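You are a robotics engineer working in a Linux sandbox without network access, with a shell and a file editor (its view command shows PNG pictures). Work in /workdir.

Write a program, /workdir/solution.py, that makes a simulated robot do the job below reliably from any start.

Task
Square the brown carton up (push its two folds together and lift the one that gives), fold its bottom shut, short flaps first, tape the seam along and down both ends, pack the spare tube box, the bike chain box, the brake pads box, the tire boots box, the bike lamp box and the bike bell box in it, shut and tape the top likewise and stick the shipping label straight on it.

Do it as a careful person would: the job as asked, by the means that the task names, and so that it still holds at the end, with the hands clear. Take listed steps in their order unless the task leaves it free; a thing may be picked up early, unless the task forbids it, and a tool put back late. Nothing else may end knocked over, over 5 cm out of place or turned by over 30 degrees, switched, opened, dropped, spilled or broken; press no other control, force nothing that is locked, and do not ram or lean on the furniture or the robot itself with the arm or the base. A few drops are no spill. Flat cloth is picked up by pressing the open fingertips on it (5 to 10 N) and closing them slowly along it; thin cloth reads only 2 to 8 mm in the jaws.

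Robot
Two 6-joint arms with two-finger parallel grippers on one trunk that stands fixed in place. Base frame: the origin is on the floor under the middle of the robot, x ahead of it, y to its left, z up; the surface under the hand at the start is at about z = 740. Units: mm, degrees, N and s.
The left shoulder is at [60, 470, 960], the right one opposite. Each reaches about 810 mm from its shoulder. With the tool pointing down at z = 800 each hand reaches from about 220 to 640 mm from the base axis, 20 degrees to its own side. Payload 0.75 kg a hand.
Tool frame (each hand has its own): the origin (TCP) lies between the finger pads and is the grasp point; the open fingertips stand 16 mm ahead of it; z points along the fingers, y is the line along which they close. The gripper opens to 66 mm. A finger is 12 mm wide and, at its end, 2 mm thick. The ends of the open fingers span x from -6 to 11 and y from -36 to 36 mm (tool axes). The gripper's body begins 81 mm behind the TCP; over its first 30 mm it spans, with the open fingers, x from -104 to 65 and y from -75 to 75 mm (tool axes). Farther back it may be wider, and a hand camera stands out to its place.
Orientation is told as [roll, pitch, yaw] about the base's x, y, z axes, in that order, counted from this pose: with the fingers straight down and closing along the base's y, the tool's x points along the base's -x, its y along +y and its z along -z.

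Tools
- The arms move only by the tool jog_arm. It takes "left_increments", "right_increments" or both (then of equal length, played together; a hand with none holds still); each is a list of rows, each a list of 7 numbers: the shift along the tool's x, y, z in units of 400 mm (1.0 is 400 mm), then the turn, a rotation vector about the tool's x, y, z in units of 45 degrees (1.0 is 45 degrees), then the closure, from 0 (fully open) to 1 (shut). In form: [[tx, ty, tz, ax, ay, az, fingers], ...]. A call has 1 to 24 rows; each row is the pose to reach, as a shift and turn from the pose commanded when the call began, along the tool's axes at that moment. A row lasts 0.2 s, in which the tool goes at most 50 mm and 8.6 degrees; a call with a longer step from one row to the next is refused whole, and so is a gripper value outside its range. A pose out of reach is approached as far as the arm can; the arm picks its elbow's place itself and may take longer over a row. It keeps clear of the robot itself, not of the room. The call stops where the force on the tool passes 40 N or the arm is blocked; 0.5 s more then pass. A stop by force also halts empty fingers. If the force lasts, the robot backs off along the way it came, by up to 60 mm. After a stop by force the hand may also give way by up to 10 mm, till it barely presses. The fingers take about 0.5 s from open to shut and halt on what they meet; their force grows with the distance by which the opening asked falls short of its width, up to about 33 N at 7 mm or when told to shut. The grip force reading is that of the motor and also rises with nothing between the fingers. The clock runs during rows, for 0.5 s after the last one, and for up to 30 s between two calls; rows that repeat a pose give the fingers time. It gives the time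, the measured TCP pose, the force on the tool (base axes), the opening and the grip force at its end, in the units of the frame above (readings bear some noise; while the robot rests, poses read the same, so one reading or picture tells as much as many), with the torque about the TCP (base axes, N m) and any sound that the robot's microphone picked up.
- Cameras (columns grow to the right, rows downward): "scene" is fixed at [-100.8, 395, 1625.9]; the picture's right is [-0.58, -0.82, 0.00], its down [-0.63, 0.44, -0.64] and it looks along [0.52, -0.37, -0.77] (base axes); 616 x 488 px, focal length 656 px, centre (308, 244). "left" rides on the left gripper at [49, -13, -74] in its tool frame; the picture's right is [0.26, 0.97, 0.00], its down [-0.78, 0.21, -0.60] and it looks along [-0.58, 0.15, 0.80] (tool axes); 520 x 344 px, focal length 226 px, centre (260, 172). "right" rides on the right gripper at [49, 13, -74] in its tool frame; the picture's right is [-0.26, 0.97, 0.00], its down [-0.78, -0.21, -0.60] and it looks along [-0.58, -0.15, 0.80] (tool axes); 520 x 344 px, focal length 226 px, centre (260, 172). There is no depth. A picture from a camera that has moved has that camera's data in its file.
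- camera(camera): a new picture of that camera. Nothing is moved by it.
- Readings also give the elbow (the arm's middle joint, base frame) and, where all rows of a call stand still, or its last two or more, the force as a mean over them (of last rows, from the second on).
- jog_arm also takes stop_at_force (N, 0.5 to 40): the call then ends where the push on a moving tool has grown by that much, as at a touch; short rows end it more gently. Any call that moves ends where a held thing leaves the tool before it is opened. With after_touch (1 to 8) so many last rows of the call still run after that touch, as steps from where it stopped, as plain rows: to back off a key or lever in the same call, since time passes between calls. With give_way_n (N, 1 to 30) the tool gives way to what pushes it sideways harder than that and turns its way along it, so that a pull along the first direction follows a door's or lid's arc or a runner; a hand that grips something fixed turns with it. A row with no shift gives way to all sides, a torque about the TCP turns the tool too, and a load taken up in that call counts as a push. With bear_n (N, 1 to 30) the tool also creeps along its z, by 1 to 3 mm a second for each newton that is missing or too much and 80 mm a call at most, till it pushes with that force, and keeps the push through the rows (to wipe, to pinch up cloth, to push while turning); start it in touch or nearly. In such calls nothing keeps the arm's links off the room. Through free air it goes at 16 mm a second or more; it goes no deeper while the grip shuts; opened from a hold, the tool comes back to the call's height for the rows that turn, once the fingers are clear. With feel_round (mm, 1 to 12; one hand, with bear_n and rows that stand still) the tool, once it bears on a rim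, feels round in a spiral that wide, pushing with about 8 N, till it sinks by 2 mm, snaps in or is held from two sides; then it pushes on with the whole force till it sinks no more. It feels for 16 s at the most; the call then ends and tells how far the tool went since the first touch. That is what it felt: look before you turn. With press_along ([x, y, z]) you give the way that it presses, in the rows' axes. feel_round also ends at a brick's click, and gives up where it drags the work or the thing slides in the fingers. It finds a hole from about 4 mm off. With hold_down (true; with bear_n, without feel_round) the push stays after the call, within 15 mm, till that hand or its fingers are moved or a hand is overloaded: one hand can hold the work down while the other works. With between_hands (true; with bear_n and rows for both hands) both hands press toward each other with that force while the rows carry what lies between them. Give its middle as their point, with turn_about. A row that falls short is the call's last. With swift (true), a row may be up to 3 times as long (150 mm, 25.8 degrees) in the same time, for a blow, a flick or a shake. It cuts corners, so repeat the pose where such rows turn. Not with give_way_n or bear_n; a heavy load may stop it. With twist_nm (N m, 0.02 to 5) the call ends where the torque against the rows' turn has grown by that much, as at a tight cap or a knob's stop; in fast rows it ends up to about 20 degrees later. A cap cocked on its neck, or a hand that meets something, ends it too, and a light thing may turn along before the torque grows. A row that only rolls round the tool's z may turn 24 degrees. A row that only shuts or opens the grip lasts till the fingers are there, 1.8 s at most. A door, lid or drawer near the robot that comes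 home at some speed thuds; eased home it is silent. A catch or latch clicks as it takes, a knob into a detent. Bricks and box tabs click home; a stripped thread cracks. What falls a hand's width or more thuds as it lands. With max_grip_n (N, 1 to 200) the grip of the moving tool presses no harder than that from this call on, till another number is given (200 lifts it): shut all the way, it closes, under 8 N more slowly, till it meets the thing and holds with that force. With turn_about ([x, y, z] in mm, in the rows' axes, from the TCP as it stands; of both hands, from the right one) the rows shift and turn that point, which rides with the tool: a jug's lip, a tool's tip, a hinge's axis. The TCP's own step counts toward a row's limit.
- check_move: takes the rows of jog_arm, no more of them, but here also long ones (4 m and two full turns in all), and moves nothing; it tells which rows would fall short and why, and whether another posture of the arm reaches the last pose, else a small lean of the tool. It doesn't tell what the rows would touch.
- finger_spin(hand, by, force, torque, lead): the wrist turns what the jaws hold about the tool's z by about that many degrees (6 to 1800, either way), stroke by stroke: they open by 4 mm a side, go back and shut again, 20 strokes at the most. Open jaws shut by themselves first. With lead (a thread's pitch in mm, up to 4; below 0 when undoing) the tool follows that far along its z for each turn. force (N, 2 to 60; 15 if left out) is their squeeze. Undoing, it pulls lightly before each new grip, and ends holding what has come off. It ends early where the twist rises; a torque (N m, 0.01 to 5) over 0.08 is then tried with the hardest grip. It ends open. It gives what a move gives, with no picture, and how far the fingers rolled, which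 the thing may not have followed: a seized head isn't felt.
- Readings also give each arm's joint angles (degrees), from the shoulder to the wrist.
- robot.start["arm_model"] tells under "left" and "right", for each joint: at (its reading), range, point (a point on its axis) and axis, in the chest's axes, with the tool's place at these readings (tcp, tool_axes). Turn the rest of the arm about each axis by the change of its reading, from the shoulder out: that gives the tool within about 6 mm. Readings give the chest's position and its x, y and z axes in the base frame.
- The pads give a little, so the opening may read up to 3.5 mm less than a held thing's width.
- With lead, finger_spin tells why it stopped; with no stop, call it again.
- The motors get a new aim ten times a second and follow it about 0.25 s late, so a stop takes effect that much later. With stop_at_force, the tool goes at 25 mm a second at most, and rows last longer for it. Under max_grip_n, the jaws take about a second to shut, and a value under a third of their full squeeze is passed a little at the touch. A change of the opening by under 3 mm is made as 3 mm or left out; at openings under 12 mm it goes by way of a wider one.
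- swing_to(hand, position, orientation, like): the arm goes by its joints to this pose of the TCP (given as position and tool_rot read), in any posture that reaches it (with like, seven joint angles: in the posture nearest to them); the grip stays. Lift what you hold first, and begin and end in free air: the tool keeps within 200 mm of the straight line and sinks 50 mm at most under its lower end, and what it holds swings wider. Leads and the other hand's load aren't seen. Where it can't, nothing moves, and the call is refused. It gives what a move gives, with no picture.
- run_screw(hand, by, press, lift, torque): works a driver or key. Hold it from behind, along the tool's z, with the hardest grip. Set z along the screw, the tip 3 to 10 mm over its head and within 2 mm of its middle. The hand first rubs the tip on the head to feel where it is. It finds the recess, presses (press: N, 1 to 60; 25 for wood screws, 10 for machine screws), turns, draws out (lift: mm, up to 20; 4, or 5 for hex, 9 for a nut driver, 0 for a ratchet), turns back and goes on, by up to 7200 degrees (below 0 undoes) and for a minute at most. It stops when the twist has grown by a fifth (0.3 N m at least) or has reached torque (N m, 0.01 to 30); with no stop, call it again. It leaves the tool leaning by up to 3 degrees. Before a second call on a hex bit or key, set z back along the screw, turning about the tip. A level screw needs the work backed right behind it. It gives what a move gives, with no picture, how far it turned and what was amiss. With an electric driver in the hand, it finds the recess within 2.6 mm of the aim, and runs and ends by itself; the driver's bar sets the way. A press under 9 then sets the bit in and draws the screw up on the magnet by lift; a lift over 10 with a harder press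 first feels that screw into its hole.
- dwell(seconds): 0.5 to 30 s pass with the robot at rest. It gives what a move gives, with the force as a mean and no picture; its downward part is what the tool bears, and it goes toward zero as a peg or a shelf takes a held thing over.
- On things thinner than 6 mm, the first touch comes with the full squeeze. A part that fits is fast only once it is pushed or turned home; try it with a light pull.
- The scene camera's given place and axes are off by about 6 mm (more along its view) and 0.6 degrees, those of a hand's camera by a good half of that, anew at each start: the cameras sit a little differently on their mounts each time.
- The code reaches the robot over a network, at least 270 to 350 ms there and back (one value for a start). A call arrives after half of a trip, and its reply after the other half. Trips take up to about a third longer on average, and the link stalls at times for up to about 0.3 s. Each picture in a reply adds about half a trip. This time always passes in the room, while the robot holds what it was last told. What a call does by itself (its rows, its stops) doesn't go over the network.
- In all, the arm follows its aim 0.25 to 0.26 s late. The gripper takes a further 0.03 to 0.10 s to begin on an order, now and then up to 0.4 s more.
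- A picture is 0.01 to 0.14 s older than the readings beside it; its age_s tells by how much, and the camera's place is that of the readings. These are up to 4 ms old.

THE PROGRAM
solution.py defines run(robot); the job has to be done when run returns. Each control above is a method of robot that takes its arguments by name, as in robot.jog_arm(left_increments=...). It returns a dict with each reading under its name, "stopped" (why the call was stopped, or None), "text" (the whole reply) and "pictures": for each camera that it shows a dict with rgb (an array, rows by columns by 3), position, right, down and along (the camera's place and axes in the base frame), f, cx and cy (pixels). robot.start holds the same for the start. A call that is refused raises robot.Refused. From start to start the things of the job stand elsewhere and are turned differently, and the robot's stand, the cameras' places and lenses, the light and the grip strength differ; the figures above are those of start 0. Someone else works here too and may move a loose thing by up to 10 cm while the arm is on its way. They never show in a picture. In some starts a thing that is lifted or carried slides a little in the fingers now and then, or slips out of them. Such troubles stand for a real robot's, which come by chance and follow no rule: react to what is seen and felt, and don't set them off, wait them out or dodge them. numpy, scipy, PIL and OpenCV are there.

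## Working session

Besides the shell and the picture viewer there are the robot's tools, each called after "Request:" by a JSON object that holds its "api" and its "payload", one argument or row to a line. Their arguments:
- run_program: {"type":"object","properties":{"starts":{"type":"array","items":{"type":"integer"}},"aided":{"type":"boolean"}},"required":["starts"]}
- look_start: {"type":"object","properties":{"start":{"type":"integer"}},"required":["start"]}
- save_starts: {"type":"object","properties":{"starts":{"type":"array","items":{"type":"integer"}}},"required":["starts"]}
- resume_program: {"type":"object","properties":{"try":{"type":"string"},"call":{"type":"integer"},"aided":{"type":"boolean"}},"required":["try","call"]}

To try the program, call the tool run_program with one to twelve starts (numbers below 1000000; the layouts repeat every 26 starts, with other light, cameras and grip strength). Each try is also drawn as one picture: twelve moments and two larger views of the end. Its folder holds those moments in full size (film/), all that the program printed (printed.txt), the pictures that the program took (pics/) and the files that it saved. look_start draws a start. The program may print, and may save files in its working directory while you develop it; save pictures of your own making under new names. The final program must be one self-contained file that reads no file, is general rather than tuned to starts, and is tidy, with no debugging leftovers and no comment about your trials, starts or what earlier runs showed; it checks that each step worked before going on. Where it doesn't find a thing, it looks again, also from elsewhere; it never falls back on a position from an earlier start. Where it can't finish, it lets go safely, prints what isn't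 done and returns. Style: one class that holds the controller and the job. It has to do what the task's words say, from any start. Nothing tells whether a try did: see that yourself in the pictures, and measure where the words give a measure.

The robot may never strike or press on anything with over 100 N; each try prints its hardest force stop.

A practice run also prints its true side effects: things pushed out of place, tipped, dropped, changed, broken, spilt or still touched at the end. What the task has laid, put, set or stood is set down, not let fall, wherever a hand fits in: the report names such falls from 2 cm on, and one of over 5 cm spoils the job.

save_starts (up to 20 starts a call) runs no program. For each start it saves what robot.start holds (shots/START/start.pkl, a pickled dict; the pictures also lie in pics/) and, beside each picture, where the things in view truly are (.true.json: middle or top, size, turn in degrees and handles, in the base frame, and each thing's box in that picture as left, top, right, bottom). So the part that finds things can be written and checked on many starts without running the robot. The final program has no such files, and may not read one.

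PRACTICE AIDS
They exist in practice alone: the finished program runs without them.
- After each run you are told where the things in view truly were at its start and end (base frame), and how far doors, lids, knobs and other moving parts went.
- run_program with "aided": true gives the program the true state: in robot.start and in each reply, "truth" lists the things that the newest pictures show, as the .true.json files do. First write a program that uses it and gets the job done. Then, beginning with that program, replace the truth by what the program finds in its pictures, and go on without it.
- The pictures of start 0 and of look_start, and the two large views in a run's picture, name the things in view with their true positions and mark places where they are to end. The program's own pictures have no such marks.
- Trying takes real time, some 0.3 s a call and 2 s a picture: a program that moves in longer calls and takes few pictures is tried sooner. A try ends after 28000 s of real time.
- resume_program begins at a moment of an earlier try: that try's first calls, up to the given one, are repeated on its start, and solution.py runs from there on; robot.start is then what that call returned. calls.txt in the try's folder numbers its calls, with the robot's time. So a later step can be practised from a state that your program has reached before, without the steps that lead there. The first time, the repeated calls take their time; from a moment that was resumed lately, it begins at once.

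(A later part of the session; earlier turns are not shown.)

```bash
cd /workdir && cat src/p1_ctl.py
```

```text
class Packer:
    """The controller of both arms, their eyes, and the job."""

    def __init__(self, robot):
        self.robot = robot
        self.reading = robot.start
        self.sounds = []
        self.arms = {h: SimpleNamespace(offset=np.zeros(6), q=self.joints(h), sent=self.read_pose(h), play=np.zeros(6),
                                        grip=0.0, push=np.zeros(3), contact=TIP, load=None, cargo=None)
                     for h in HANDS}
        self.things = {'table': [block(np.eye(4), [500, 0, TABLE - 50], [2000, 2000, 100])],
                       'platform': [block(np.eye(4), [0, 0, 735], [350, 1200, 204])]}
        self.mounts, self.casts = {camera: np.zeros(6) for camera in (*HANDS, 'scene')}, {}
        self.boxes, self.packed = {}, {}
        self.flat = self.carton = self.gun = self.label = self.held = None

    # ---------------------------------------------------------------------------------------------- controller

    def call(self, name, **arguments):
        reply = getattr(self.robot, name)(**arguments)
        if 'left_position' in reply:
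            self.reading = reply
        if reply.get('heard'):
            self.sounds.append(str(reply['heard']))
        return reply

    def heard(self, sound):
        return ' '.join(self.sounds).count(sound)

    def wait(self, seconds):
        self.call('dwell', seconds=seconds)

    def joints(self, hand):
        return np.delete(self.reading[hand + '_joint angles'], 2)

    def read_pose(self, hand):
        R = Rotation.from_euler('xyz', self.reading[hand + '_tool_rot'], degrees=True).as_matrix()
        return pose(self.reading[hand + '_position'], R @ DOWN)

    def gap(self, hand):
        return self.reading[hand + '_finger_gap']

    def where(self, hand):
        """Where the tool truly is."""
        q = self.joints(hand)
        return forward(hand, q + self.arms[hand].offset) @ inv(forward(hand, q)) @ self.read_pose(hand)

    def aim(self, hand):
        """Where the tool is meant to be."""
        return forward(hand, self.arms[hand].q)

    def order(self, hand, q, play, push):
        """The joint angles to ask for, so that the soft arm comes to q and pushes with that force."""
        arm = self.arms[hand]
        forces = [(push, arm.contact)] + ([(9.81 * arm.load[0] * Z, arm.load[1])] if arm.load else [])
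        return q - arm.offset - SAG * own_weight(hand, q) + PLAY * play + YIELD * torques(hand, q, forces)

    def go(self, paths=None, speed=30, rate=6, push=None, grip=None, rows=1, hold=0, **options):
        """Moves the hands together along their paths, at most speed mm and rate degrees a row.

        push gives the force that a hand is to reach on the way, grip its closure. A stop raises an error, unless
        stop_at_force asks for it; then the result is True.
        """
        paths = {h: list(p) if isinstance(p, list) else [p] for h, p in (paths or {}).items()}
        push, grip = push or {}, grip or {}
        for hand in (*push, *grip):
            paths.setdefault(hand, [self.aim(hand)])
        legs = max(map(len, paths.values()))
        paths = {h: [self.aim(h)] + p + p[-1:] * (legs - len(p)) for h, p in paths.items()}
        poses = {h: [] for h in paths}
        for i in range(legs):
            ends = [p[i:i + 2] for p in paths.values()]
            n = max(rows, *(stretch(A, B, speed, rate) for A, B in ends))
            for hand, (A, B) in zip(paths, ends):
                poses[hand] += between(A, B, n)
        return self.follow({h: trace(h, p, self.arms[h].q) for h, p in poses.items()}, push, grip, hold, options)

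    def set_grip(self, closure, *hands):
        """Opens or shuts empty fingers."""
        grip = {hand: closure for hand in hands or HANDS if self.arms[hand].grip != closure}
        if grip:
            self.go(grip=grip, hold=3)

    def bend(self, hand, q, speed=25):
        """Goes straight in the joints to q, easing in and out, at about speed mm a row."""
        start = self.arms[hand].q
        shares = (1 - np.cos(np.linspace(0, np.pi, math.ceil(sweep(q - start) / speed) + 3)[1:])) / 2
        self.follow({hand: start + np.outer(shares, q - start)}, {}, {}, 0, {})

    def follow(self, angles, push, grip, hold, options):
        steps = {h: self.steps(h, a, push.get(h), hold) for h, a in angles.items()}
        for i in reversed(range(max(map(len, steps.values())))):
            ends = {h: (s[i - 1][0] if i else self.arms[h].sent, s[i][0]) for h, s in steps.items()}
            n = max(stretch(A, B, 45, 8) for A, B in ends.values())
            for hand, some in steps.items():
                some[i:i + 1] = [(T, *some[i][1:]) for T in between(*ends[hand], n)]
        for hand, closure in grip.items():
            self.arms[hand].grip = closure
        while any(steps.values()):
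            if self.send({h: s[:24] for h, s in steps.items()}, options):
                return True
            steps = {h: s[24:] for h, s in steps.items()}
        return False

    def steps(self, hand, angles, push, hold):
        arm = self.arms[hand]
        if angles is None or spare_range(angles - arm.offset) < 0.5:
            raise RuntimeError(f'the {hand} arm cannot follow its path')
        change = 0 if push is None else push - arm.push
        steps, last, play = [], arm.q, arm.play
        for i, q in enumerate(angles):
            last, play = q, np.clip(play + (q - last) / 0.25, -1, 1)
            force = arm.push + change * (i + 1) / len(angles)
            steps.append((forward(hand, self.order(hand, q, play, force)), q, play, force))
        return steps + steps[-1:] * hold

    def send(self, steps, options):
        increments = {}
        for hand, some in steps.items():
            arm = self.arms[hand]
            moves = [inv(arm.sent) @ step[0] for step in some]
            increments[hand + '_increments'] = [
                [*map(float, M[:3, 3] / 400), *map(float, rotvec(M[:3, :3]) / 45), float(arm.grip)] for M in moves]
        reply = self.call('jog_arm', **increments, **options)
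        for hand, some in steps.items():
            arm = self.arms[hand]
            arm.sent, arm.q, arm.play, arm.push = some[-1]
        if reply['stopped'] or any('out of reach' in key for key in reply):
            short = max(norm(self.where(hand)[:3, 3] - self.aim(hand)[:3, 3]) for hand in steps)
            for hand in steps:
                arm = self.arms[hand]
                arm.sent, arm.q, arm.push = self.read_pose(hand), self.joints(hand) + arm.offset, np.zeros(3)
            if 'stop_at_force' not in options and (reply['stopped'] or short > 20):
                raise RuntimeError(f"a move was cut short ({reply['stopped'] or 'out of reach'})")
        return bool(reply['stopped'])

    def swing(self, hand, q):
        """Goes straight in the joints to q in short swings; unlike rows, these can pass a straight wrist."""
        arm = self.arms[hand]
        arm.play, arm.push = np.clip(arm.play + (q - arm.q) / 0.25, -1, 1), np.zeros(3)
        for goal in np.linspace(arm.q, q, math.ceil(sweep(q - arm.q) / 90) + 1)[1:]:
            asked = self.order(hand, goal, arm.play, arm.push)
            T = forward(hand, asked)
            angles = Rotation.from_matrix(T[:3, :3] @ DOWN).as_euler('xyz', degrees=True)
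            try:
                reply = self.call('swing_to', hand=hand, position=T[:3, 3].tolist(), orientation=angles.tolist(),
                                  like=np.insert(asked, 2, 0).tolist())
            except self.robot.Refused:
                self.bend(hand, goal, 8)
                continue
            arm.sent, arm.q = T, goal
            if reply['stopped']:
                arm.sent, arm.q = self.read_pose(hand), self.joints(hand) + arm.offset
                raise RuntimeError(f"a swing was cut short ({reply['stopped']})")

    # ------------------------------------------------------------------------------------------------ planning

    def world(self, *without):
        return [b for name, blocks in self.things.items() if name not in without for b in blocks]

    def other_arm(self, hand):
        other = HANDS[hand == 'left']
        held = gun_blocks(self.aim(other) @ self.held) if other == 'right' and self.held is not None else []
        return arm_blocks(other, self.arms[other].q) + held

    def room(self, hand, q, blocks, gap=0, bare=0):
        """How far the hand, its cargo and the forearm keep from the blocks."""
        T, points, _ = chain(hand, q)
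        shape, cargo = hand_shape(hand, gap, bare), self.arms[hand].cargo
        if cargo is not None:
            shape = np.vstack([shape, cargo])
        near = [b for b in blocks if distance(place(T, [[0, 0, -80]]), [b]) < 300]
        return min(distance(place(T, shape), near), distance(np.linspace(points[2], points[3], 8), blocks) - 32)

    def plan(self, hand, ways, blocks, gap=0, bare=25, here=False, enough=20, least=0):
        """Of the ways ({key: path}) the one with most ease and room: its key, path, first posture and score."""
        arm, options = self.arms[hand], []
        for key, path in ways.items():
            poses = dense(path)
            for q in [arm.q] if here else inverse(hand, path[0]):
                angles = trace(hand, poses, q)
                spare = least if angles is None else ease(angles - arm.offset)
                if spare > least:
                    options.append((min(spare, enough) + spare / 50 - np.abs(angles[0] - arm.q).sum() / 300, key, angles))
        best = None
        for bound, key, angles in sorted(options, key=lambda option: -option[0]):
            if best and bound < best.score:
                break
            score = bound
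            for q in angles[::-1]:
                score = min(score, 1.5 * self.room(hand, q, blocks, gap, bare) + bound / 50)
                if score < (best.score if best else least - 3):
                    break
            else:
                best = SimpleNamespace(key=key, path=ways[key], q=angles[0], score=score)
        if not best:
            raise RuntimeError(f'the {hand} arm finds no free way')
        return best

    def route(self, hand, start, goal):
        """Postures between which the arm can swing straight from start to goal, well clear of all things."""
        blocks, gap = self.world() + self.other_arm(hand), 10 * round(self.gap(hand) / 10)
        ends = [(p, self.room(hand, p, blocks, gap)) for p in (start, goal)]
        chance = np.random.default_rng(0)

        @functools.lru_cache(None)
        def free(a, b, wanted):
            return all(self.room(hand, p, blocks, gap) > min(wanted, *(room - 3 + sweep(p - q) / 12 for q, room in ends))
                       for p in np.linspace(a, b, math.ceil(sweep(np.subtract(b, a)) / 35) + 2))

        def exits(q, wanted):
            back = -forward(hand, q)[:3, 2]
            firsts = [[q]] + [[q, nudged(hand, q, by)] for by in (90 * Z, 70 * back, 50 * (back + Z))]
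            changes = [[-out, -by, -by / 4, 0, 0, 0] for by, out in ((12, 0), (25, 0), (25, 20), (40, 0), (50, 30))]
            changes += list(chance.normal([-5, -25, -5, 0, 0, 0], [20, 15, 15, 30, 30, 30], (6, 6)))
            ways = firsts + [way + [way[-1] + change] for way in firsts for change in changes]
            ways = [[tuple(np.clip(p, RANGE[:, 0] + 8, RANGE[:, 1] - 8)) if i else tuple(p) for i, p in enumerate(way)]
                    for way in ways]
            return [way for way in ways if all(free(a, b, wanted) for a, b in zip(way, way[1:]))]

        for wanted in (25, 12, 12, 6, 6):
            if free(tuple(start), tuple(goal), wanted):
                return [goal]
            routes = [out + back[::-1] for out, back in itertools.product(exits(start, wanted), exits(goal, wanted))]
            for stops in sorted(routes, key=lambda r: sum(map(sweep, np.diff(r, axis=0))) + 60 * len(r))[:600]:
                if all(free(a, b, wanted) for a, b in zip(stops, stops[1:])):
                    return np.array(stops[1:])
        raise RuntimeError(f'the {hand} arm finds no way through the air')

    def travel(self, hand, q):
        """Brings the arm through free air to the posture q."""
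        arm = self.arms[hand]
        if sweep(q - arm.q) < 1:
            return
        for stop in self.route(hand, arm.q, q):
            line = np.linspace(arm.q, stop, 60)
            for straight, part in itertools.groupby(line, lambda p: abs(p[4] - arm.offset[4]) < 10):
                (self.swing if straight else self.bend)(hand, list(part)[-1])

    def park(self, *hands):
        """Takes the hands aside, where they watch the middle of the table, and opens them if they are empty."""
        for hand in hands or HANDS:
            self.travel(hand, WATCH)
            if self.arms[hand].cargo is None:
                self.set_grip(0, hand)

    def face(self, hand, point, sights, far):
        """A shot of a point along one of the lines of sight, past the hand's open fingers."""
        gaze, ways = axes([-0.33, 0.09 * SIDE[hand], 0.94], X), {}
        for (i, sight), roll in itertools.product(enumerate(sights), range(0, 360, 20)):
            R = axes(sight, X + 0.01 * Y) @ rz(roll) @ gaze.T
            ways[i, roll] = [pose(point - far * unit(sight) - R @ [49, -13 * SIDE[hand], -74], R)]
        plan = self.plan(hand, ways, self.world() + self.other_arm(hand), 66, 0, enough=30, least=8)
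        self.set_grip(0, hand)
        self.travel(hand, plan.q)
        return self.shoot(hand)

    def both(self, plans):
        """Brings both hands to the start of their plans; where one is in the other's way, it goes first."""
        for order in (HANDS, HANDS[::-1]):
            first, second = order
            if self.room(first, plans[first].q, self.other_arm(first)) > 30:
                break
        else:
            self.park(second)
        self.travel(first, plans[first].q)
        self.travel(second, plans[second].q)
```

```bash
cd /workdir && cat src/p2_see.py devjob.py
```

```text
    # -------------------------------------------------------------------------------------------------- seeing

    def shoot(self, camera):
        """A new picture with its colours balanced on table and card, and with what the arms hide in it."""
        picture = self.call('camera', camera=camera)['pictures'][camera]
        shot = SimpleNamespace(camera=camera, rgb=np.float32(picture['rgb']), f=picture['f'],
                               centre=np.array([picture['cx'], picture['cy']]) - 0.5,
                               told=pose(picture['position'], axes(picture['along'], picture['right'])),
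                               joints={hand: self.joints(hand) for hand in HANDS})
        logs = np.log(cv2.GaussianBlur(shot.rgb, (0, 0), 0.8) + 4)
        tints = logs[..., ::2] - logs[..., 1:2]
        self.casts[camera] = self.casts.get(camera, 0) + cast_votes(tints)
        cast = CASTS[list(np.unravel_index(self.casts[camera].argmax(), self.casts[camera].shape))]
        tints = (tints - cast) @ [1, 1j]
        shot.hue, shot.chroma = np.angle(tints, deg=True), np.abs(tints)
        shot.chroma[logs.max(2) < np.where(shot.chroma < 0.13, 5.05, 3.6)] = -1
        table = painted(shot, ['table'])
        light = logs[..., 1] - np.median(np.r_[logs[table, 1], 5])
        shot.chroma[table & (light > 0.36)], shot.chroma[table & (light < -0.8)] = 0.5, -1
        shot.hidden = np.zeros(shot.hue.shape, bool)
        for hand in HANDS:
            if hand == camera:
                fingers = [place(self.read_pose(hand), finger) for finger in finger_parts(self.gap(hand))]
                shot.hidden |= covered(shot, shot.told, fingers, 2)
            else:
                arm = corners(arm_blocks(hand, shot.joints[hand] + self.arms[hand].offset))
                shot.hidden |= covered(shot, self.eye(shot), arm, 5)
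        dark = np.uint8(logs.max(2) < 4.1)
        shot.hidden |= cv2.dilate(dark & cv2.dilate(np.uint8(shot.hidden), np.ones((21, 21))), np.ones((3, 3))) > 0
        return shot

    def eye(self, shot):
        """Where the camera truly was."""
        mount = self.mounts[shot.camera]
        eye = shot.told @ pose(mount[:3], rot(mount[3:]))
        if shot.camera not in HANDS:
            return eye
        hand, q = shot.camera, shot.joints[shot.camera]
        return forward(hand, q + self.arms[hand].offset) @ inv(forward(hand, q)) @ eye

    def watch(self):
        """Shots of the middle of the table from all cameras."""
        self.park()
        return [self.shoot(camera) for camera in (*HANDS, 'scene')]

    def calibrate(self, shots):
        """Finds the errors of the joints and of the cameras' mounts from the flat carton's outline in all shots."""
        parts, before = flat_parts(), {hand: arm.offset for hand, arm in self.arms.items()}
        regions = [~painted(shot, ['table']) for shot in shots]
        charts = [~shot.hidden * (1.0 * painted(shot, ['card']) - ~region) for shot, region in zip(shots, regions)]
        flat = search(shots, [self.eye(shot) for shot in shots], charts, parts, TABLE)
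        if flat is None:
            return False
        flat = flat if flat[0, 0] > 0 else moved(flat, [0, -160, 180])

        def scene(x):
            self.arms['left'].offset, self.arms['right'].offset, *mounts = np.split(x[3:], 5)
            self.mounts = dict(zip(self.mounts, mounts))
            placed = [place(moved(flat, x), part) for part in parts]
            return [(self.eye(shot), placed) for shot in shots]

        spread = [50, 50, 20] + [1, 0.4, 0.4, 2.5, 1.5, 3.5] * 2 + [2, 2, 2, 0.3, 0.3, 0.3] * 2 + [4, 4, 8, 0.5, 0.5, 0.5]
        x, hits = fit(shots, regions, scene, spread, (30, 30, 24, 16, 10, 6, 4, 3))
        for hand, arm in self.arms.items():
            arm.q = arm.q + arm.offset - before[hand]
        self.set_flat(moved(flat, x))
        return hits.sum() > max(500, len(hits) / 2)

    def locate(self, shots, parts, paints, height, near=None, mixed=False, without=(), least=0.3):
        """The level pose of a thing of this shape and colour; None unless that share of its outline is seen there.

        A mixed thing has other colours as well, and its outline is told from the table alone. The things named in
        `without` are not looked at.
        """
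        eyes = [self.eye(shot) for shot in shots]
        others = corners([b for name in without for b in self.things.get(name, [])])
        own = [painted(shot, paints) for shot in shots]
        regions = [~painted(shot, ['table']) if mixed else binary_closing(mask, iterations=2) | mask
                   for shot, mask in zip(shots, own)]
        charts = [np.where(shot.hidden | covered(shot, eye, others), 0, 1.0 * mask - ~region)
                  for shot, eye, mask, region in zip(shots, eyes, own, regions)]
        best, most = None, 0
        for attempt in range(near is None, 4):
            rough = search(shots, eyes, charts, parts, height, near) if attempt else near
            if rough is None:
                break

            def scene(x):
                return [(eye, [place(moved(rough, x), part) for part in parts]) for eye in eyes]

            x, hits = fit(shots, regions, scene, [20, 20, 10], (12, 8, 5, 3, 3))
            share = hits.sum() / (len(hits) + 10)
            masks = [covered(shot, *view) & (chart > 0) for shot, view, chart in zip(shots, scene(x), charts)]
            merit = share ** 2 * (sum(mask.sum() for mask in masks) - 20)
            self.note_fit(attempt, share, x)
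            if share > least and merit > most:
                best, most = moved(rough, x), merit
                if share > least + 0.25:
                    break
            if attempt:
                charts = [chart - mask for chart, mask in zip(charts, masks)]
        return best

    def set_flat(self, flat):
        self.flat, self.things['flat'] = flat, [block(flat, [0, -80, 6], [262, 390, 13])]

    def see_flat(self, shots):
        flat = self.locate(shots, flat_parts(), ['card'], TABLE, self.flat, mixed=True)
        if flat is not None:
            self.set_flat(flat if flat[0, 0] > 0 else moved(flat, [0, -160, 180]))
        return flat is not None

    def see_carton(self, shots):
        """Notes where the erected carton is, how far its walls are out of square and how its upper flaps stand."""
        angles = np.repeat([self.short, self.long], 2)
        level = pose([*place(self.carton, -WALL / 2 * Z)[:2], TABLE])
        local, eyes = inv(level) @ self.carton, [self.eye(shot) for shot in shots]
        found = self.locate(shots, carton_parts(local, self.depth, angles), CARD, TABLE, level, without=['gun'], least=0.1)
        if found is None:
            return False
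        found = moved(found, [0, 0, 180 * (found[0, 0] < 0)])

        def scene(x):
            skewed = moved(found, x) @ local @ pose([0, 0, 0], np.eye(3) + np.outer(Y, X) * math.radians(x[3]))
            return [(eye, carton_parts(skewed, self.depth, angles + x[4:])) for eye in eyes]

        regions = [binary_closing(painted(shot, CARD), iterations=2) for shot in shots]
        x, hits = fit(shots, regions, scene, [20, 20, 10, 2, 6, 6, 6, 6], (14, 10, 6, 4, 3))
        self.note_fit('carton', hits.mean(), x)
        if hits.sum() < 0.35 * (len(hits) + 20):
            return False
        self.skew, self.flaps = x[3], angles + x[4:]
        self.set_carton(moved(found, x) @ local, *self.flaps.reshape(2, 2).mean(1))
        return True

    def see_box(self, name, shots):
        others = [other for other in self.things if other in (*BOXES, *CARTON, 'flat', 'gun') and other != name]
        box = self.locate(shots, corners([block(np.eye(4), [0, 0, 0], BOXES[name])]), [BOX_PAINTS[name]],
                          TABLE + BOXES[name][2] / 2, self.boxes.get(name), mixed=True, without=others)
        if box is not None:
            self.set_box(name, box)
        return box is not None

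    def see_gun(self, shots):
        gun = self.locate(shots, gun_parts()[:2], ['red', 'orange'], GUN_Z, self.gun)
        if gun is not None:
            self.gun, self.things['gun'] = gun, gun_blocks(gun)
        return gun is not None

    def look_at_gun(self):
        """Notes how the gun sits in the fingers, from that hand's own camera."""
        shot, hand, (roll, handle, hub) = self.shoot('right'), self.where('right'), gun_parts(-75)
        eye, red = self.eye(shot), painted(shot, ['red'])
        shot.hidden[:] = False

        def held(x):
            return pose(x[:3], ry(x[3])) @ HELD

        def scene(x):
            return [(eye, [place(hand @ held(x), part) for part in parts]) for parts in ([roll, handle], [handle], [hub])]

        x, hits = fit([shot] * 3, [red | painted(shot, CARD), red, red], scene, [8, 1, 8, 10], (40, 30, 20, 12, 8, 5, 4))
        self.note_fit('held', hits.mean(), x)
        if abs(self.gap('right') - 22) > 2.5 or hits.sum() < 0.25 * (len(hits) + 20) or norm(x[:3]) > 13 or abs(x[3]) > 12:
            raise RuntimeError('the tape gun does not sit well in the fingers')
        self.hold_gun(held(x * [1, 0, 1, 1]))

    def see_label(self, shots):
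        label = self.locate(shots, corners([block(np.eye(4), [0, 0, 0], [*LABEL, 0.4])]), ['white'], LABEL_Z, self.label,
                            without=['drop'] * (self.label is None))
        if label is not None:
            self.label = moved(label, [0, 0, 180 * (label[0, 0] < 0)])
            self.things['feeder'] = [block(self.label, [26, 0, -38], [120, 118, 75])]
            self.things['label'] = [block(self.label, [0, 0, 0], [*LABEL, 2])]
        return label is not None

    def find(self, what, see, hand, shots):
        """Looks for a thing in the shots, and then from other places over the hand's side of the table."""
        spots = [(x, y * SIDE[hand], TABLE) for x, y in ((480, 250), (680, 450), (450, 0), (380, 450), (680, 200))]
        while not see(shots):
            if not spots:
                raise RuntimeError(f'the {what} is not to be seen')
            with contextlib.suppress(RuntimeError):
                sights = [[x, y, -1] for x in (0, 0.4, 0.8) for y in (-0.4, 0, 0.4)]
                shots = shots[-2:] + [self.face(hand, np.array(spots.pop(0)), sights, 430)]

    def find_carton(self):
        """Looks for the carton, flat or erected, and gives its pose."""
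        self.find('carton', self.see_flat if self.carton is None else self.see_carton, 'left', self.watch())
        return self.flat if self.carton is None else self.carton

    def carton_stays(self):
        """Whether the scene camera plainly shows the carton where it was."""
        shot, erected = self.shoot('scene'), self.carton is not None
        parts = (carton_parts(self.carton, self.depth, np.repeat([self.short, self.long], 2)) if erected
                 else [place(self.flat, part) for part in flat_parts()])
        x, hits = fit([shot], [painted(shot, CARD)], lambda x: [(self.eye(shot), [part + [*x, 0] for part in parts])],
                      [10, 10], (5, 3))
        self.note_fit('stays', hits.sum() / (len(hits) + 20), np.r_[x, len(hits)])
        return hits.sum() > 0.4 * (len(hits) + 20) and norm(x) < 6

    def confirm_carton(self, free_hand):
        """Makes sure that the carton still stands where it was."""
        was = self.carton
        if not (self.carton_stays() or self.see_carton([self.shoot(free_hand), self.shoot('scene')])
                and alike(was, self.carton, 6, 3)):
            raise RuntimeError('the carton has been moved')

    def map_table(self, shots):
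        """Finds the table's near edge, and takes all that hides it at the back or ends it at the right as in the way."""
        xs, ys = np.arange(180, 950, 5.0), np.arange(-750, 750, 5.0)
        grid = np.stack(np.meshgrid(xs, ys, [TABLE], indexing='ij'), axis=-1)[:, :, 0]
        bare = np.any([pick(binary_erosion(painted(shot, ['table']) & ~shot.hidden), project(shot, self.eye(shot), grid))
                       for shot in shots], axis=0)
        bare = binary_opening(bare, np.ones((3, 3)))
        self.edge, end = xs[bare.mean(1) > 0.35][0] + 3, ys[bare.mean(0) > 0.25][0]
        self.station = max(400, self.edge + 100)
        self.things['wall'] = [block(np.eye(4), [500, end - 50, 1000], [2000, 100, 2000])]
        for T, half in self.world('table', 'platform', 'wall', 'drop', 'back'):
            bare |= (np.abs(place(inv(T), grid)) < half + 25)[..., :2].all(2)
        backs = np.percentile(np.reshape([xs[line][-1] if line.sum() > 50 else xs[-1] for line in bare.T], (15, -1)), 15, 1)
        self.things['back'] = [block(np.eye(4), [back + lean + 200, y, TABLE], [400, 100, 2 * height])
                               for back, y in zip(backs, ys.reshape(15, -1).mean(1)) for lean, height in ((0, 140), (50, 275))]
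        self.things['drop'] = [block(np.eye(4), [x, 0, TABLE - 1], [1000, 3000, 1])
                               for x in (self.edge - 500, np.median(backs) + 500)]

    def survey(self):
        """Looks the table over with both hands, learns the arms' errors and finds all things."""
        self.things['back'] = [block(np.eye(4), *shape) for shape in (([600, 0, TABLE], [800, 1600, 220]),
                               ([800, 0, TABLE], [400, 1600, 560]), ([500, -650, 1000], [1000, 100, 2000]))]
        for _ in range(3):
            before, views = self.watch(), {hand: [] for hand in HANDS}
            for hand in HANDS:
                for q in SURVEY:
                    self.travel(hand, q)
                    views[hand].append(self.shoot(hand))
                self.park(hand)
            after = self.watch()
            if self.calibrate(before + views['left'] + views['right'] + after) and self.see_flat(before):
                first = self.flat
                if self.see_flat(after) and alike(first, self.flat, 4, 1.5):
                    break
        else:
            raise RuntimeError('the flat carton is not to be seen')
        shots = views['left'] + views['right'] + after
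        self.map_table(shots)
        left, right = (views[hand][-2:] + after for hand in HANDS)
        self.find('tape gun', self.see_gun, 'right', right)
        self.find('label', self.see_label, 'right', right)
        for name in BOXES:
            self.find(name, functools.partial(self.see_box, name), 'left', left)
        self.map_table(shots)

import pickle, os, sys, time, traceback, json
import job
from job import *
np.set_printoptions(precision=1, suppress=True, linewidth=200)
I4=np.eye(4)
SKIP=('robot','reading','logf','truth','n','verbose','t0')
class Dev(Packer):
    def __init__(s,robot,state=None):
        s.logf=open('log.txt','a'); s.n=0; s.truth={}; s.verbose=1; s.t0=time.time(); s.frame=I4; s.tag=''; s.done=[]
        if 'left_position' not in robot.start: robot.start=robot.dwell(seconds=.5); s.n=1
        super().__init__(robot); s.note(robot.start)
        if state:
            st=pickle.load(open('/workdir/runs/'+state+'.pkl','rb')); s.n+=st.pop('calls'); s.__dict__.update(st); s.log('resumed',state)
    def log(s,*a): print(*a,file=s.logf,flush=True)
    def state(s): return dict({k:v for k,v in s.__dict__.items() if k not in SKIP},calls=s.n)
    def save(s,name):
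        pickle.dump(s.state(),open(name+'.pkl','wb')); s.log('SAVED',name,'call',s.n,'t %d real %d'%(s.reading['t'],time.time()-s.t0))
    def note(s,r):
        for t in r.get('truth',[]): s.truth[t['name']]=t
    def call(s,name,**k):
        s.n+=1
        if name!='camera' and s.truth.get('_seen'): s.truth={}
        try: r=super().call(name,**k)
        except s.robot.Refused as e: s.n-=1; name=='swing_to' or s.log('  refused',name,e); raise
        s.note(r)
        if r.get('heard') and name!='jog_arm': s.log('  heard',name,r['heard'])
        if name=='camera':
            s.truth['_seen']={'name':''}
            cam=k['camera']; pickle.dump(dict(pic=r['pictures'][cam],r={k:v for k,v in s.reading.items() if k not in('pictures','truth')},truth=r.get('truth'),cam=cam,tag=s.tag or s.stack(),state=s.state()),open('shot_%04d_%s.pkl'%(s.n,cam),'wb'))
        return r
    def stack(s):
        f=sys._getframe(1); out=[]
        while f:
            if f.f_code.co_filename.endswith('/job.py') and f.f_code.co_name not in ('shoot','<lambda>','<listcomp>','attempt','watch','send','follow','go','call'): out.append(f.f_code.co_name)
            f=f.f_back
        return '<'.join(out[:2])
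    def status(s,h):
        if h=='right' and s.held is not None and s.carton is not None:
            return 'roller[%d %d %d]'%tuple(np.round(place(inv(s.seam())@s.where(h)@s.held,ROLLER)))+'g%.1f'%s.gap(h)+' T%.2f'%norm(s.reading['right_ft_torque'])
        A,C=s.where(h),s.aim(h); f=lambda v:' '.join('%d'%round(x) for x in v)
        return '%s[%s]e[%s]F[%s]'%(h[0],f(place(A,TIP)),f(A[:3,3]-C[:3,3]),f(s.reading[h+'_wrist_force']))+('g%.1f'%s.gap(h) if 0.2<s.gap(h)<64 else '')
    def send(s,steps,options):
        k=len(s.sounds)
        try: return super().send(steps,options)
        finally:
            if s.verbose: s.log('#%d'%s.n,s.stack().split('<')[0],*[s.status(h) for h in steps],*s.sounds[k:])
    def trouble(s,e): s.log('TROUBLE',s.n,str(e)[:150],[f.name for f in traceback.extract_tb(e.__traceback__) if f.filename.endswith('/job.py')][1:5]); s.see('trouble')
    def note_fit(s,a,share,x): s.log('   fit',s.stack(),a,'%.2f'%share,np.array(x))
    def approach(s,*a):
        r=super().approach(*a); s.log('  plans',s.stack(),{h:(p.key,round(p.score)) for h,p in r.items()}); return r
    def slide_for(s,planner,*a):
        super().slide_for(planner,*a); s.log('  at %d,%d,%d = %d'%(*s.carton[:2,3],wrap(yaw_of(s.carton),180),s.fitness(s.carton,planner)))
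    def angles(s):
        return ' '.join('%s=%d'%(''.join(w[0] if w!='back' else 'k' for w in n.split()[2:]),t['now']) for n,t in sorted(s.truth.items()) if 'now' in t)
    def true_carton(s,S=None):
        S=s.carton if S is None else S
        P=np.array([t['pivot'] if 'flap' in n else t['centre'] for n,t in s.truth.items() if n.startswith('brown carton') and 'inside' not in n])
        if S is None or len(P)<3: return None
        P=place(s.frame,P)
        M=np.array([o*(81.5 if o[0] else 116.5)+Z*z for o in (X,-X,Y,-Y) for z in ((0,-50.5,-101) if o[0] else (-3.5,-50.5,-97.5))]); c=place(S,-50.5*Z)
        f=lambda x:turn(shift(S,[x[0],x[1],x[3]]),rz(x[2]),c+[x[0],x[1],0])
        def res(x):
            D=P[:,None]-place(f(x),M); return D[np.arange(len(P)),norm(D,axis=2).argmin(1)].ravel()
        r=min((least_squares(res,[0,0,a,0]) for a in (0,-25,25)),key=lambda r:r.cost); return f(r.x),r.x,np.sqrt(np.mean(r.fun**2))
    def cmp(s,name,T,period=180,turn=0):
        t=s.truth.get(name)
        if t and T is not None: s.log('  true',name,'off',place(s.frame,t['centre'])[:2]-T[:2,3],'%.1f'%wrap(t['yaw']+turn+yaw_of(s.frame)-yaw_of(T),period),'z',t['centre'][2],'tilt',t.get('tilt'))
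    def find_carton(s):
        was=s.flat if s.carton is None else s.carton
        r=super().find_carton(); s.log('  carton',r[:3,3],'from expected',r[:2,3]-was[:2,3],'%.1f'%wrap(rotvec(r[:3,:3]@was[:3,:3].T)[2],180))
        if s.carton is None: s.cmp('brown carton',s.flat,180,90)
        else: c=s.true_carton(); s.log('  true',s.angles(),'' if c is None else 'off %s %.1f'%(c[1],c[2]),'| seen skew %.1f'%s.skew,s.flaps)
        return r
    def survey(s):
        super().survey(); t=s.truth.get('brown carton')
        if t: s.frame=s.flat@inv(pose([*t['centre'][:2],TABLE],rz(t['yaw']+90)))
        s.log('  offsets',*[a.offset for a in s.arms.values()],'edge',s.edge,'flat',s.flat[:2,3],'%.0f'%yaw_of(s.flat))
    def see_box(s,n,shots): r=super().see_box(n,shots); r and s.cmp(n,s.boxes[n]); return r
    def see_gun(s,shots): r=super().see_gun(shots); r and s.cmp('red tape gun',s.gun); return r
    def see_label(s,shots): r=super().see_label(shots); r and s.cmp('shipping label',s.label,180,90); return r
    def see(s,tag='',cam='scene',*what):
        s.tag=tag; s.call('camera',camera=cam); s.tag=''
        c=s.true_carton(); g=s.truth.get('red tape gun'); G=s.held is not None and s.where('right')@s.held
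        s.log('  see',s.n,tag,s.angles() if s.held is None else ' '.join(a for a in s.angles().split() if 'f' in a and a[0] in 'kf'),'' if c is None else 'off %s %.1f'%(c[1],c[2]),*(['gun',G[:3,:3].T@(place(s.frame,g['centre'])-G[:3,3]),'%.1f'%(g['tilt']-np.degrees(np.arccos(G[2,2])))] if g and s.held is not None else []),*[(n,s.truth[n]['centre'],s.truth[n]['yaw'],s.truth[n]['tilt']) for n in s.truth if any(w in n for w in what)])
    def debug(s,tag):
        if tag=='carried': s.see(tag,'left')
        elif CFG.get('debug'): s.see(tag,'scene')
        if s.stack().startswith('stick_label'): s.see(tag,'left'); s.see(tag,'right')
    if not hasattr(Packer,'look_at_gun'):
        def look_at_gun(s):
            for c in ('right','left','scene'): s.see('gun',c)
    if not hasattr(Packer,'check_box'):
        def check_box(s,n):
            s.see('packed','left')
            for m in BOXES:
                t=s.truth.get(m)
                if t and m in s.packed: B=s.inside()@s.packed[m]; s.log('  in',m,place(inv(B)@s.frame,t['centre']),round(wrap(t['yaw']-yaw_of(B),180)),t['tilt'],t['foot_top_z'])
CFG=json.load(open('/workdir/cfg.json'))
def run(robot):
    d=Dev(robot,CFG.get('resume'))
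    try:
        for name,step in d.steps_of_job():
            if name in d.done: continue
            d.log('==',name); d.attempt(step,CFG.get('tries',4)); d.done.append(name); d.save(name)
            if name==CFG.get('until'): break
    except Exception:
        e=sys.exc_info()[1]; d.log('FAILED',d.n,repr(e)[:200],['%s:%d'%(f.name,f.lineno) for f in traceback.extract_tb(e.__traceback__) if f.filename.endswith('/job.py')]); traceback.print_exc(); d.see('failed')
```

```bash
cd /workdir && sed -n 1,345p src/p3_job.py
```

```text
    # ----------------------------------------------------------------------------------------- handling the carton

    def set_carton(self, carton, short=0, long=0, shut_below=None):
        """Notes the carton's pose and the angles of its upper flaps."""
        self.carton, self.short, self.long = carton, short, long
        if shut_below is not None:
            self.depth = WALL + (4 if shut_below else FLAP)
        self.things['walls'] = wall_blocks(carton, self.depth)
        self.things['short flaps'] = [flap_block(carton, out, short) for out in (Y, -Y)]
        self.things['long flaps'] = [flap_block(carton, out, long) for out in (X, -X)]
        self.things['load'] = [block(self.inside() @ T, [0, 0, 0], BOXES[name]) for name, T in self.packed.items()]

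    def inside(self):
        """The carton's frame that the boxes' places are given in."""
        return moved(self.carton, [0, 0, 180 * (self.carton[0, 0] < self.carton[1, 0])])

    def sides(self, axis):
        """Which of the carton's two sides along this axis each hand takes."""
        left = axis if (self.carton[:3, :3] @ axis)[1] > 0 else -axis
        return {'left': left, 'right': -left}

    def approach(self, planner, closure):
        """Brings both hands up to the carton by planner()'s plans; anew, if it has been moved meanwhile."""
        certain = False
        for _ in range(5):
            plans, was = planner(), self.flat if self.carton is None else self.carton
            self.set_grip(closure)
            self.both(plans)
            if certain or self.carton_stays():
                return plans
            certain = alike(was, self.find_carton(), 6, 3)
        raise RuntimeError('the carton does not stay in its place')

    def plan_carry(self, frames, axis, depth, along=0):
        plans, carton = {}, [b for name in CARTON for b in self.things[name]]
        for hand, out in self.sides(axis).items():
            ways, aside = {}, along * (out @ axis)
            for swing, flip in itertools.product(range(-180, 180, 15), (1, -1)):
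                stops = [(frames[0], 30), *((frame, 0) for frame in frames), (frames[-1], 30)]
                grip = on_wall(frames[0], out, depth, swing, flip, 0, aside)
                if grip[2, 2] < 0.1 and distance(place(grip, hand_shape(hand, 0, 25)), carton) > 1:
                    ways[swing, flip] = [on_wall(frame, out, depth, swing, flip, off, aside) for frame, off in stops]
            plans[hand] = self.plan(hand, ways, self.world(*CARTON))
            plans[hand].frames, plans[hand].out = frames, out
        return plans

    def carry(self, planner, force):
        """Squeezes the carton between the fingertips and takes it through the frames that planner() has chosen."""
        plans = self.approach(planner, 1)
        frames = plans['left'].frames

        def squeeze(frame, newtons):
            return {hand: -newtons * frame[:3, :3] @ plan.out for hand, plan in plans.items()}

        self.go({hand: plan.path[1] for hand, plan in plans.items()}, speed=6)
        self.go(push=squeeze(frames[0], force), rows=3)
        self.go({hand: plan.path[2:-1] for hand, plan in plans.items()}, speed=12, rate=4,
                push=squeeze(frames[-1], force), hold=2)
        self.go(push=squeeze(frames[-1], 0), rows=3)
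        self.go({hand: plan.path[-1] for hand, plan in plans.items()}, speed=10)
        self.set_carton(frames[-1], self.short, self.long)

    def plan_slide(self, goal):
        """The longest part of the way to the goal that one easy grip can do."""
        goal = moved(goal, [0, 0, 180 * (goal[:3, 0] @ self.carton[:3, 0] < 0)])
        options = []
        for part, along in itertools.product((1, 0.7, 0.45), (0, 30, -30, 55, -55)):
            frames = [blend(self.carton, goal, u) for u in np.linspace(0, part, 6)]
            for axis in (X, Y):
                if abs((frames[3][:3, :3] @ axis)[1]) > 0.45:
                    with contextlib.suppress(RuntimeError):
                        plans = self.plan_carry(frames, axis, 40, along)
                        options.append((min(plan.score for plan in plans.values()), plans))
                        if options[-1][0] > 6:
                            return plans
        if not options:
            raise RuntimeError('the hands find no grip to slide the carton')
        return max(options, key=lambda option: option[0])[1]

    def fitness(self, carton, planner):
        """How well the carton would stand there: clear of other things and of the edge, and with easy plans."""
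        was = self.carton
        self.set_carton(carton, self.short, self.long)
        try:
            footing = carton[0, 3] - self.edge - max(np.abs(carton[0, :2]) * [70, 85])
            hull = np.vstack([place(T, shell(*np.c_[-half, half], 25)) for name in CARTON for T, half in self.things[name]])
            score = min(footing, distance(hull, self.world(*CARTON, 'table', 'drop')))
            return min([score] + [plan.score for plan in planner().values()]) if score > 0 else score
        except RuntimeError:
            return -20
        finally:
            self.set_carton(was, self.short, self.long)

    def slide_for(self, planner, ys, yaws):
        """Slides the standing carton to a place that suits planner()'s plans; the first y and yaw are preferred."""
        goal, best = self.carton, self.fitness(self.carton, planner) + 6
        for i, j, k in sorted(np.ndindex(len(ys), len(yaws), 4), key=sum):
            if best > 14:
                break
            x = max(400, self.edge + max(np.abs(cos_sin(yaws[j])) * [100, 118])) + (0, -12, -24, 20)[k]
            spot = pose([x, ys[i], self.carton[2, 3]], rz(yaws[j]))
            goal, best = max((goal, best), (spot, self.fitness(spot, planner)), key=lambda option: option[1])
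        for _ in range(7):
            if alike(self.carton, goal, 5, 2) or self.fitness(self.carton, planner) > min(8, best - 3):
                return
            self.carry(lambda: self.plan_slide(goal), 8 if self.packed else 4)
            self.find_carton()
        raise RuntimeError('the carton does not slide to its place')

    def plan_tip(self, y, depth):
        """To lift the carton by its ends, at its centre of mass, tip it forward by a quarter turn and set it down."""
        now = self.carton
        middle = place(now, -depth * Z)
        corners = shell((-HALF_W, HALF_W), (-HALF_L, HALF_L), (-self.depth, self.rise()), 300)
        about = now[:3, :3] @ self.sides(Y)['left']
        turned = [turn(now, rot(about * angle), middle) for angle in np.linspace(0, 90, 10)]
        sunk = [TABLE - place(frame, corners)[:, 2].min() for frame in turned]
        over = np.array([self.station, y, middle[2]]) - middle
        frames = [now] + [shift(frame, over * i / 9 + Z * (max(sunk) + 12)) for i, frame in enumerate(turned)]
        frames.append(shift(turned[-1], over + Z * sunk[-1]))
        return self.plan_carry(frames, Y, depth)

    def turn_over(self):
        self.slide_for(lambda: self.plan_tip(-13, 62), (-13, -35, 10), (0,))
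        self.carry(lambda: self.plan_tip(-13, 62), 10)
        self.find_carton()
        self.carry(lambda: self.plan_tip(-13, 62), 10)
        self.set_carton(self.carton @ pose(-WALL * Z, ry(180)), 0, 0, shut_below=True)
        self.find_carton()

    def plan_splay(self):
        plans = {}

        def pinch(out, angle, reach, side, flip):
            return flap_frame(self.carton, out, angle) @ pose([reach, 0, 0], rz(side) @ axes(-X, flip * Y))

        for hand, out in self.sides(X).items():
            marks = [(self.long, 125), *((a, 70) for a in np.linspace(self.long, -80, 8)), (-48, 70), (-48, 115)]
            ways = {way: [pinch(out, *mark, *way) for mark in marks]
                    for way in itertools.product(range(-45, 46, 15), (1, -1))}
            plans[hand] = self.plan(hand, ways, self.world('long flaps'), 40)
        return plans

    def splay(self):
        """Pinches the long flaps by their edges and bends them out till they stay so, to give the hand room."""
        plans = self.approach(self.plan_splay, 0.4)
        self.go({hand: plan.path[1] for hand, plan in plans.items()}, 8)
        self.go(grip={hand: 1 for hand in HANDS}, hold=4)
        for i in range(2, 9):
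            self.go({hand: plan.path[i] for hand, plan in plans.items()}, 6, 3)
        self.wait(30)
        self.go({hand: plan.path[-2] for hand, plan in plans.items()}, 6, 3)
        self.go(grip={hand: 0.4 for hand in HANDS}, hold=3)
        self.go({hand: plan.path[-1] for hand, plan in plans.items()}, 8)
        self.set_carton(self.carton, self.short, SPLAYED)
        self.find_carton()

    def rise(self):
        """How far the upper flaps stand over the rim."""
        return max(3, FLAP * cos_sin(min(self.short, self.long))[0])

    def plan_drag(self):
        """To drag the flat carton to where the fingers have most room beside its folds."""
        blocks = self.world('table', 'flat', 'drop', 'back', 'wall')
        fingers = np.vstack([place(T, hand_shape(hand, 0, 0)) for _, *shape in ((0, 2, 0, 0, (29, 26), 8), *SQUARING[:7:2])
                             for hand, T in on_folds(np.eye(4), *shape).items()])
        fingers, sheet = fingers[fingers[:, 2] < 90], shell((-131, 131), (-275, 115), (0, 12), 26)

        def room(flat):
            return min(distance(place(flat, fingers), blocks), 18)

        def merit(goal):
            way = min(distance(place(frame, sheet), blocks) for frame in between(self.flat, goal, 4))
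            return room(goal) + 2 * min(way, 5) - abs(yaw_of(goal)) / 3 - norm(goal[:2, 3] - [self.station, 35]) / 20

        goal = max((pose([self.station + x, y, TABLE], rz(yaw)) for x in range(-15, 46, 15) for y in range(-20, 81, 8)
                    for yaw in range(-15, 16, 5)), key=merit)
        frames, plans = [self.flat, *between(self.flat, goal, 4)], {}
        for hand, y in (('left', 60), ('right', -110)):
            ways = {}
            for yaw, tilt, flip in itertools.product(range(-60, 61, 20), (10, 45), (1, -1)):
                on = touching(np.array([0, y, 10]), Z, chisel(rz(yaw) @ Y * -SIDE[hand], tilt, flip))
                ways[yaw, tilt, flip] = [shift(frames[0] @ on, 40 * Z), *(f @ on for f in frames), shift(goal @ on, 40 * Z)]
            plans[hand] = self.plan(hand, ways, self.world('flat'))
            plans[hand].goal = goal
            plans[hand].needed = room(self.flat) < min(5, room(goal) - 6) or not alike(self.flat, goal, 30, 12)
        return plans

    def make_room(self):
        """Drags the flat carton under the fingertips till its folds lie free and square to the robot."""
        for _ in range(4):
            if not self.plan_drag()['left'].needed:
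                return
            plans = self.approach(self.plan_drag, 1)
            self.go({hand: plan.path[1] for hand, plan in plans.items()}, 6)
            self.go(push={hand: -7 * Z for hand in HANDS}, rows=3)
            self.go({hand: plan.path[2:-1] for hand, plan in plans.items()}, 6, 2,
                    push={hand: 3 * unit(plan.path[-1][:3, 3] - plan.path[0][:3, 3]) - 7 * Z for hand, plan in plans.items()})
            self.go(push={hand: np.zeros(3) for hand in HANDS}, rows=3)
            self.go({hand: plan.path[-1] for hand, plan in plans.items()}, 10)
            self.set_flat(plans['left'].goal)
            self.find_carton()

    def square_up(self):
        """Pushes the folds together, lifts the right one, and bends the walls past square till they stay square."""
        def planner():
            near, last = on_folds(self.flat, 2, off=8), on_folds(self.flat, 90, 0, 70, (47, 55))
            return {hand: self.plan(hand, {0: [shift(near[hand], 70 * Z), near[hand], last[hand]]}, [], least=-10)
                    for hand in HANDS}

        def move(force, *shape, speed=8):
            goal = on_folds(self.flat, *shape)
            line = unit(place(goal['left'], TIP) - place(goal['right'], TIP))
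            self.go(goal, speed, 3, push={'left': -force * line, 'right': force * line})
            tips = [place(self.where(hand), TIP) - place(goal[hand], TIP) for hand in HANDS]
            return (tips[0] - tips[1]) @ line

        self.approach(planner, 1)
        flat, along, near = self.flat, self.flat[:3, 1], on_folds(self.flat, 2, off=8)
        self.go({hand: shift(near[hand], 20 * Z) for hand in HANDS}, 15)
        self.go(near, 6)
        self.go(on_folds(flat, 2), 3)
        for force in (8, 13, 17):
            self.go(on_folds(flat, 2), push={'left': -force * along, 'right': force * along}, rows=3)
            self.go(on_folds(flat, 5), rows=3)
        self.go(on_folds(flat, 14), 4)
        self.note_fit('span', move(8, 25), [move(*stage) for stage in SQUARING])
        self.wait(30)
        for opened, rocked, tilt in ((125, 28, 55), (110, 13, 55), (100, 4, 51), (90, 0, 47), (75, 0, 47)):
            move(0, opened, rocked, 70, (tilt, 55))
        self.go({'left': [shift(self.aim('left'), 12 * along), shift(self.aim('left'), 30 * along + 100 * Z)],
                 'right': shift(self.aim('right'), -25 * along + 40 * Z)}, 12)
        del self.things['flat']
        self.set_carton(flat @ pose([-WALL / 2, -70, HALF_W], axes(-X, Z)), 0, 0, shut_below=False)
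        self.find_carton()

    def fold_marks(self, axis):
        """Stage by stage: the flap's angle, the inner finger's distance from the hinge, the hand's tilt, gap and stand-off."""
        short = axis is Y
        first, last = min(self.short if short else self.long, 30), (148 if self.packed else 162) if short else 90
        marks = [(angle, 70 + min(angle, 0) / 5, np.interp(angle, [-50, 0, 45], [82, 68, 44]), 64, off)
                 for angle, off in ((first, 45), (first, 4), *((a, 0) for a in (-30, -10, 10, 20, 32, 45) if a > first))]
        for angle in (*range(45, last - 4, 15), last):
            reach = np.interp(angle, [60, 120], [68, 38])
            marks.append((angle, reach, np.interp(angle, [45, 90, 130, 160], [43, 30, 12, -8]) if short else 45, 0, 0))
        return marks

    def plan_fold(self, axis):
        plans = {}
        for hand, out in self.sides(axis).items():
            inward, ways = -self.carton[:3, :3] @ out, {}
            for side, flip in itertools.product((-32, -24, -16, -8, 0, 8, 16, 24, 32), (1, -1)):
                ways[side, flip] = []
                for angle, reach, tilt, gap, off in self.fold_marks(axis):
                    flap, R = flap_frame(self.carton, out, angle), chisel(inward, tilt, flip) @ ry(side)
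                    T = touching(place(flap, [reach, 0, 1.5]), flap[:3, 2], R, off)
                    ways[side, flip].append(T @ pose([0, -flip * gap / 2, 0]))
            plans[hand] = self.plan(hand, ways, self.world('walls', 'load', 'short flaps', *(['long flaps'] if out[0] else [])))
        return plans

    def fold(self, axis):
        """Folds a pair of flaps in and holds them; the short ones go far in, so that they stay under the long ones.

        While the creases are stiff the hands are open: their lower fingers keep the carton between them.
        """
        short, planner = axis is Y, functools.partial(self.plan_fold, axis)
        if self.packed:
            self.slide_for(planner, (0, -25, 25), (-40, -25, 0) if short else (-52, -58, -48))
        else:
            self.slide_for(planner, *(((-25, 0, -50), (0, -15, 15)) if short else ((-105, -80, -50, -20), (50, 56, 62, 45))))
        plans, marks = self.approach(planner, 0), self.fold_marks(axis)
        shut = [gap for *_, gap, _ in marks].index(0)
        sides = self.sides(axis)
        self.go({hand: plan.path[1] for hand, plan in plans.items()}, 10)
        for i, (angle, reach, *_) in enumerate(marks[2:], 2):
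            force = 1000 * np.interp(angle, [-30, 10, 30, 60], [0.1, 0.25, 0.25, 0.2]) / reach
            if i == shut:
                self.go(grip={hand: 1 for hand in HANDS})
            self.go({hand: plan.path[i] for hand, plan in plans.items()}, 6,
                    push={hand: -force * flap_frame(self.carton, out, angle)[:3, 2] for hand, out in sides.items()})
        self.wait(30)
        self.go({hand: plan.path[-2:shut - 1:-1] for hand, plan in plans.items()}, 8,
                push={hand: np.zeros(3) for hand in HANDS})
        self.go({hand: self.aim(hand) @ pose([0, 0, -70]) for hand in HANDS}, 15)
        self.set_carton(self.carton, 100, self.long if short else 52)
        self.find_carton()

    # ------------------------------------------------------------------------------------------------- packing

    def set_box(self, name, box):
        self.boxes[name], self.things[name] = box, [block(box, [0, 0, 0], BOXES[name])]

    def plan_box(self, name, goal, over):
        """The grip that suits both the box where it lies and its goal: the plans for taking it and setting it down.

        A box that is hard to reach is taken askew; it turns into line as the fingers shut.
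        """
        length, width, _ = BOXES[name]
        blocks, options = self.world(name, 'table', 'drop'), []
        for skews, lean, along in itertools.product(([0], [-12, 12]), (0, 8, 14, 20, 26, 35, 45), (0, 0.1, 0.2, -0.2)):
            if any(skews) and max([0] + [option[0] for option in options]) > 4:
                break
            grip = box_grip(name, lean, along * length)
            grips = {(end, skew): moved(self.boxes[name], [0, 0, end]) @ turn(grip, rz(skew), grip[:3, 3])
                     for end in (0, 180) for skew in skews}
            with contextlib.suppress(RuntimeError):
                take = self.plan('left', {key: [shift(T, 90 * Z + 25 * T[:3, 0]), T] for key, T in grips.items()}, blocks, 66, 12)
                put = self.plan('left', {0: [shift(goal @ grip, over * Z), goal @ grip]}, blocks, width + 8, 12)
                options.append((min(put.score, take.score) - abs(along) * length / 4 - max(skews) / 4, take, put))
        if not options:
            raise RuntimeError(f'there is no way to move the {name}')
        return max(options, key=lambda option: option[0])

    def hover(self, name, goal, over):
        """Brings the open hand over the box and looks at it from there. Gives the plans for moving it."""
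        see = functools.partial(self.see_box, name)
        for _ in range(4):
            was, (_, take, put) = self.boxes[name], self.plan_box(name, goal, over)
            self.set_grip(0, 'left')
            self.travel('left', take.q)
            self.find(name, see, 'left', [self.shoot('left')])
            if alike(was, self.boxes[name], 8, 5):
                take.path = [self.boxes[name] @ inv(was) @ T for T in take.path]
                self.travel('left', take.q)
                return take, put
        raise RuntimeError(f'the {name} does not stay in its place')

    def move_box(self, name, goal, over):
        arm, width, (take, put) = self.arms['left'], BOXES[name][1], self.hover(name, goal, over)

        def check():
            if abs(self.gap('left') + 1 - width) > 5:
                raise RuntimeError(f'the {name} is not in the fingers')

        def set_down(plan):
            if self.gap('left') > 10:
                self.go({'left': shift(plan.path[1], 25 * Z)}, 12)
                self.go({'left': plan.path[1]}, 4, hold=1)
            arm.cargo = arm.load = None
            self.go(grip={'left': 1 - (width + 8) / 66}, hold=4, max_grip_n=200)
            self.go({'left': shift(self.aim('left'), 30 * Z)}, 6)

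        self.go({'left': shift(take.path[1], 35 * Z)}, 20)
        self.go({'left': take.path[1]}, 6, hold=1)
        self.go(grip={'left': 1}, hold=7, max_grip_n=12)
```

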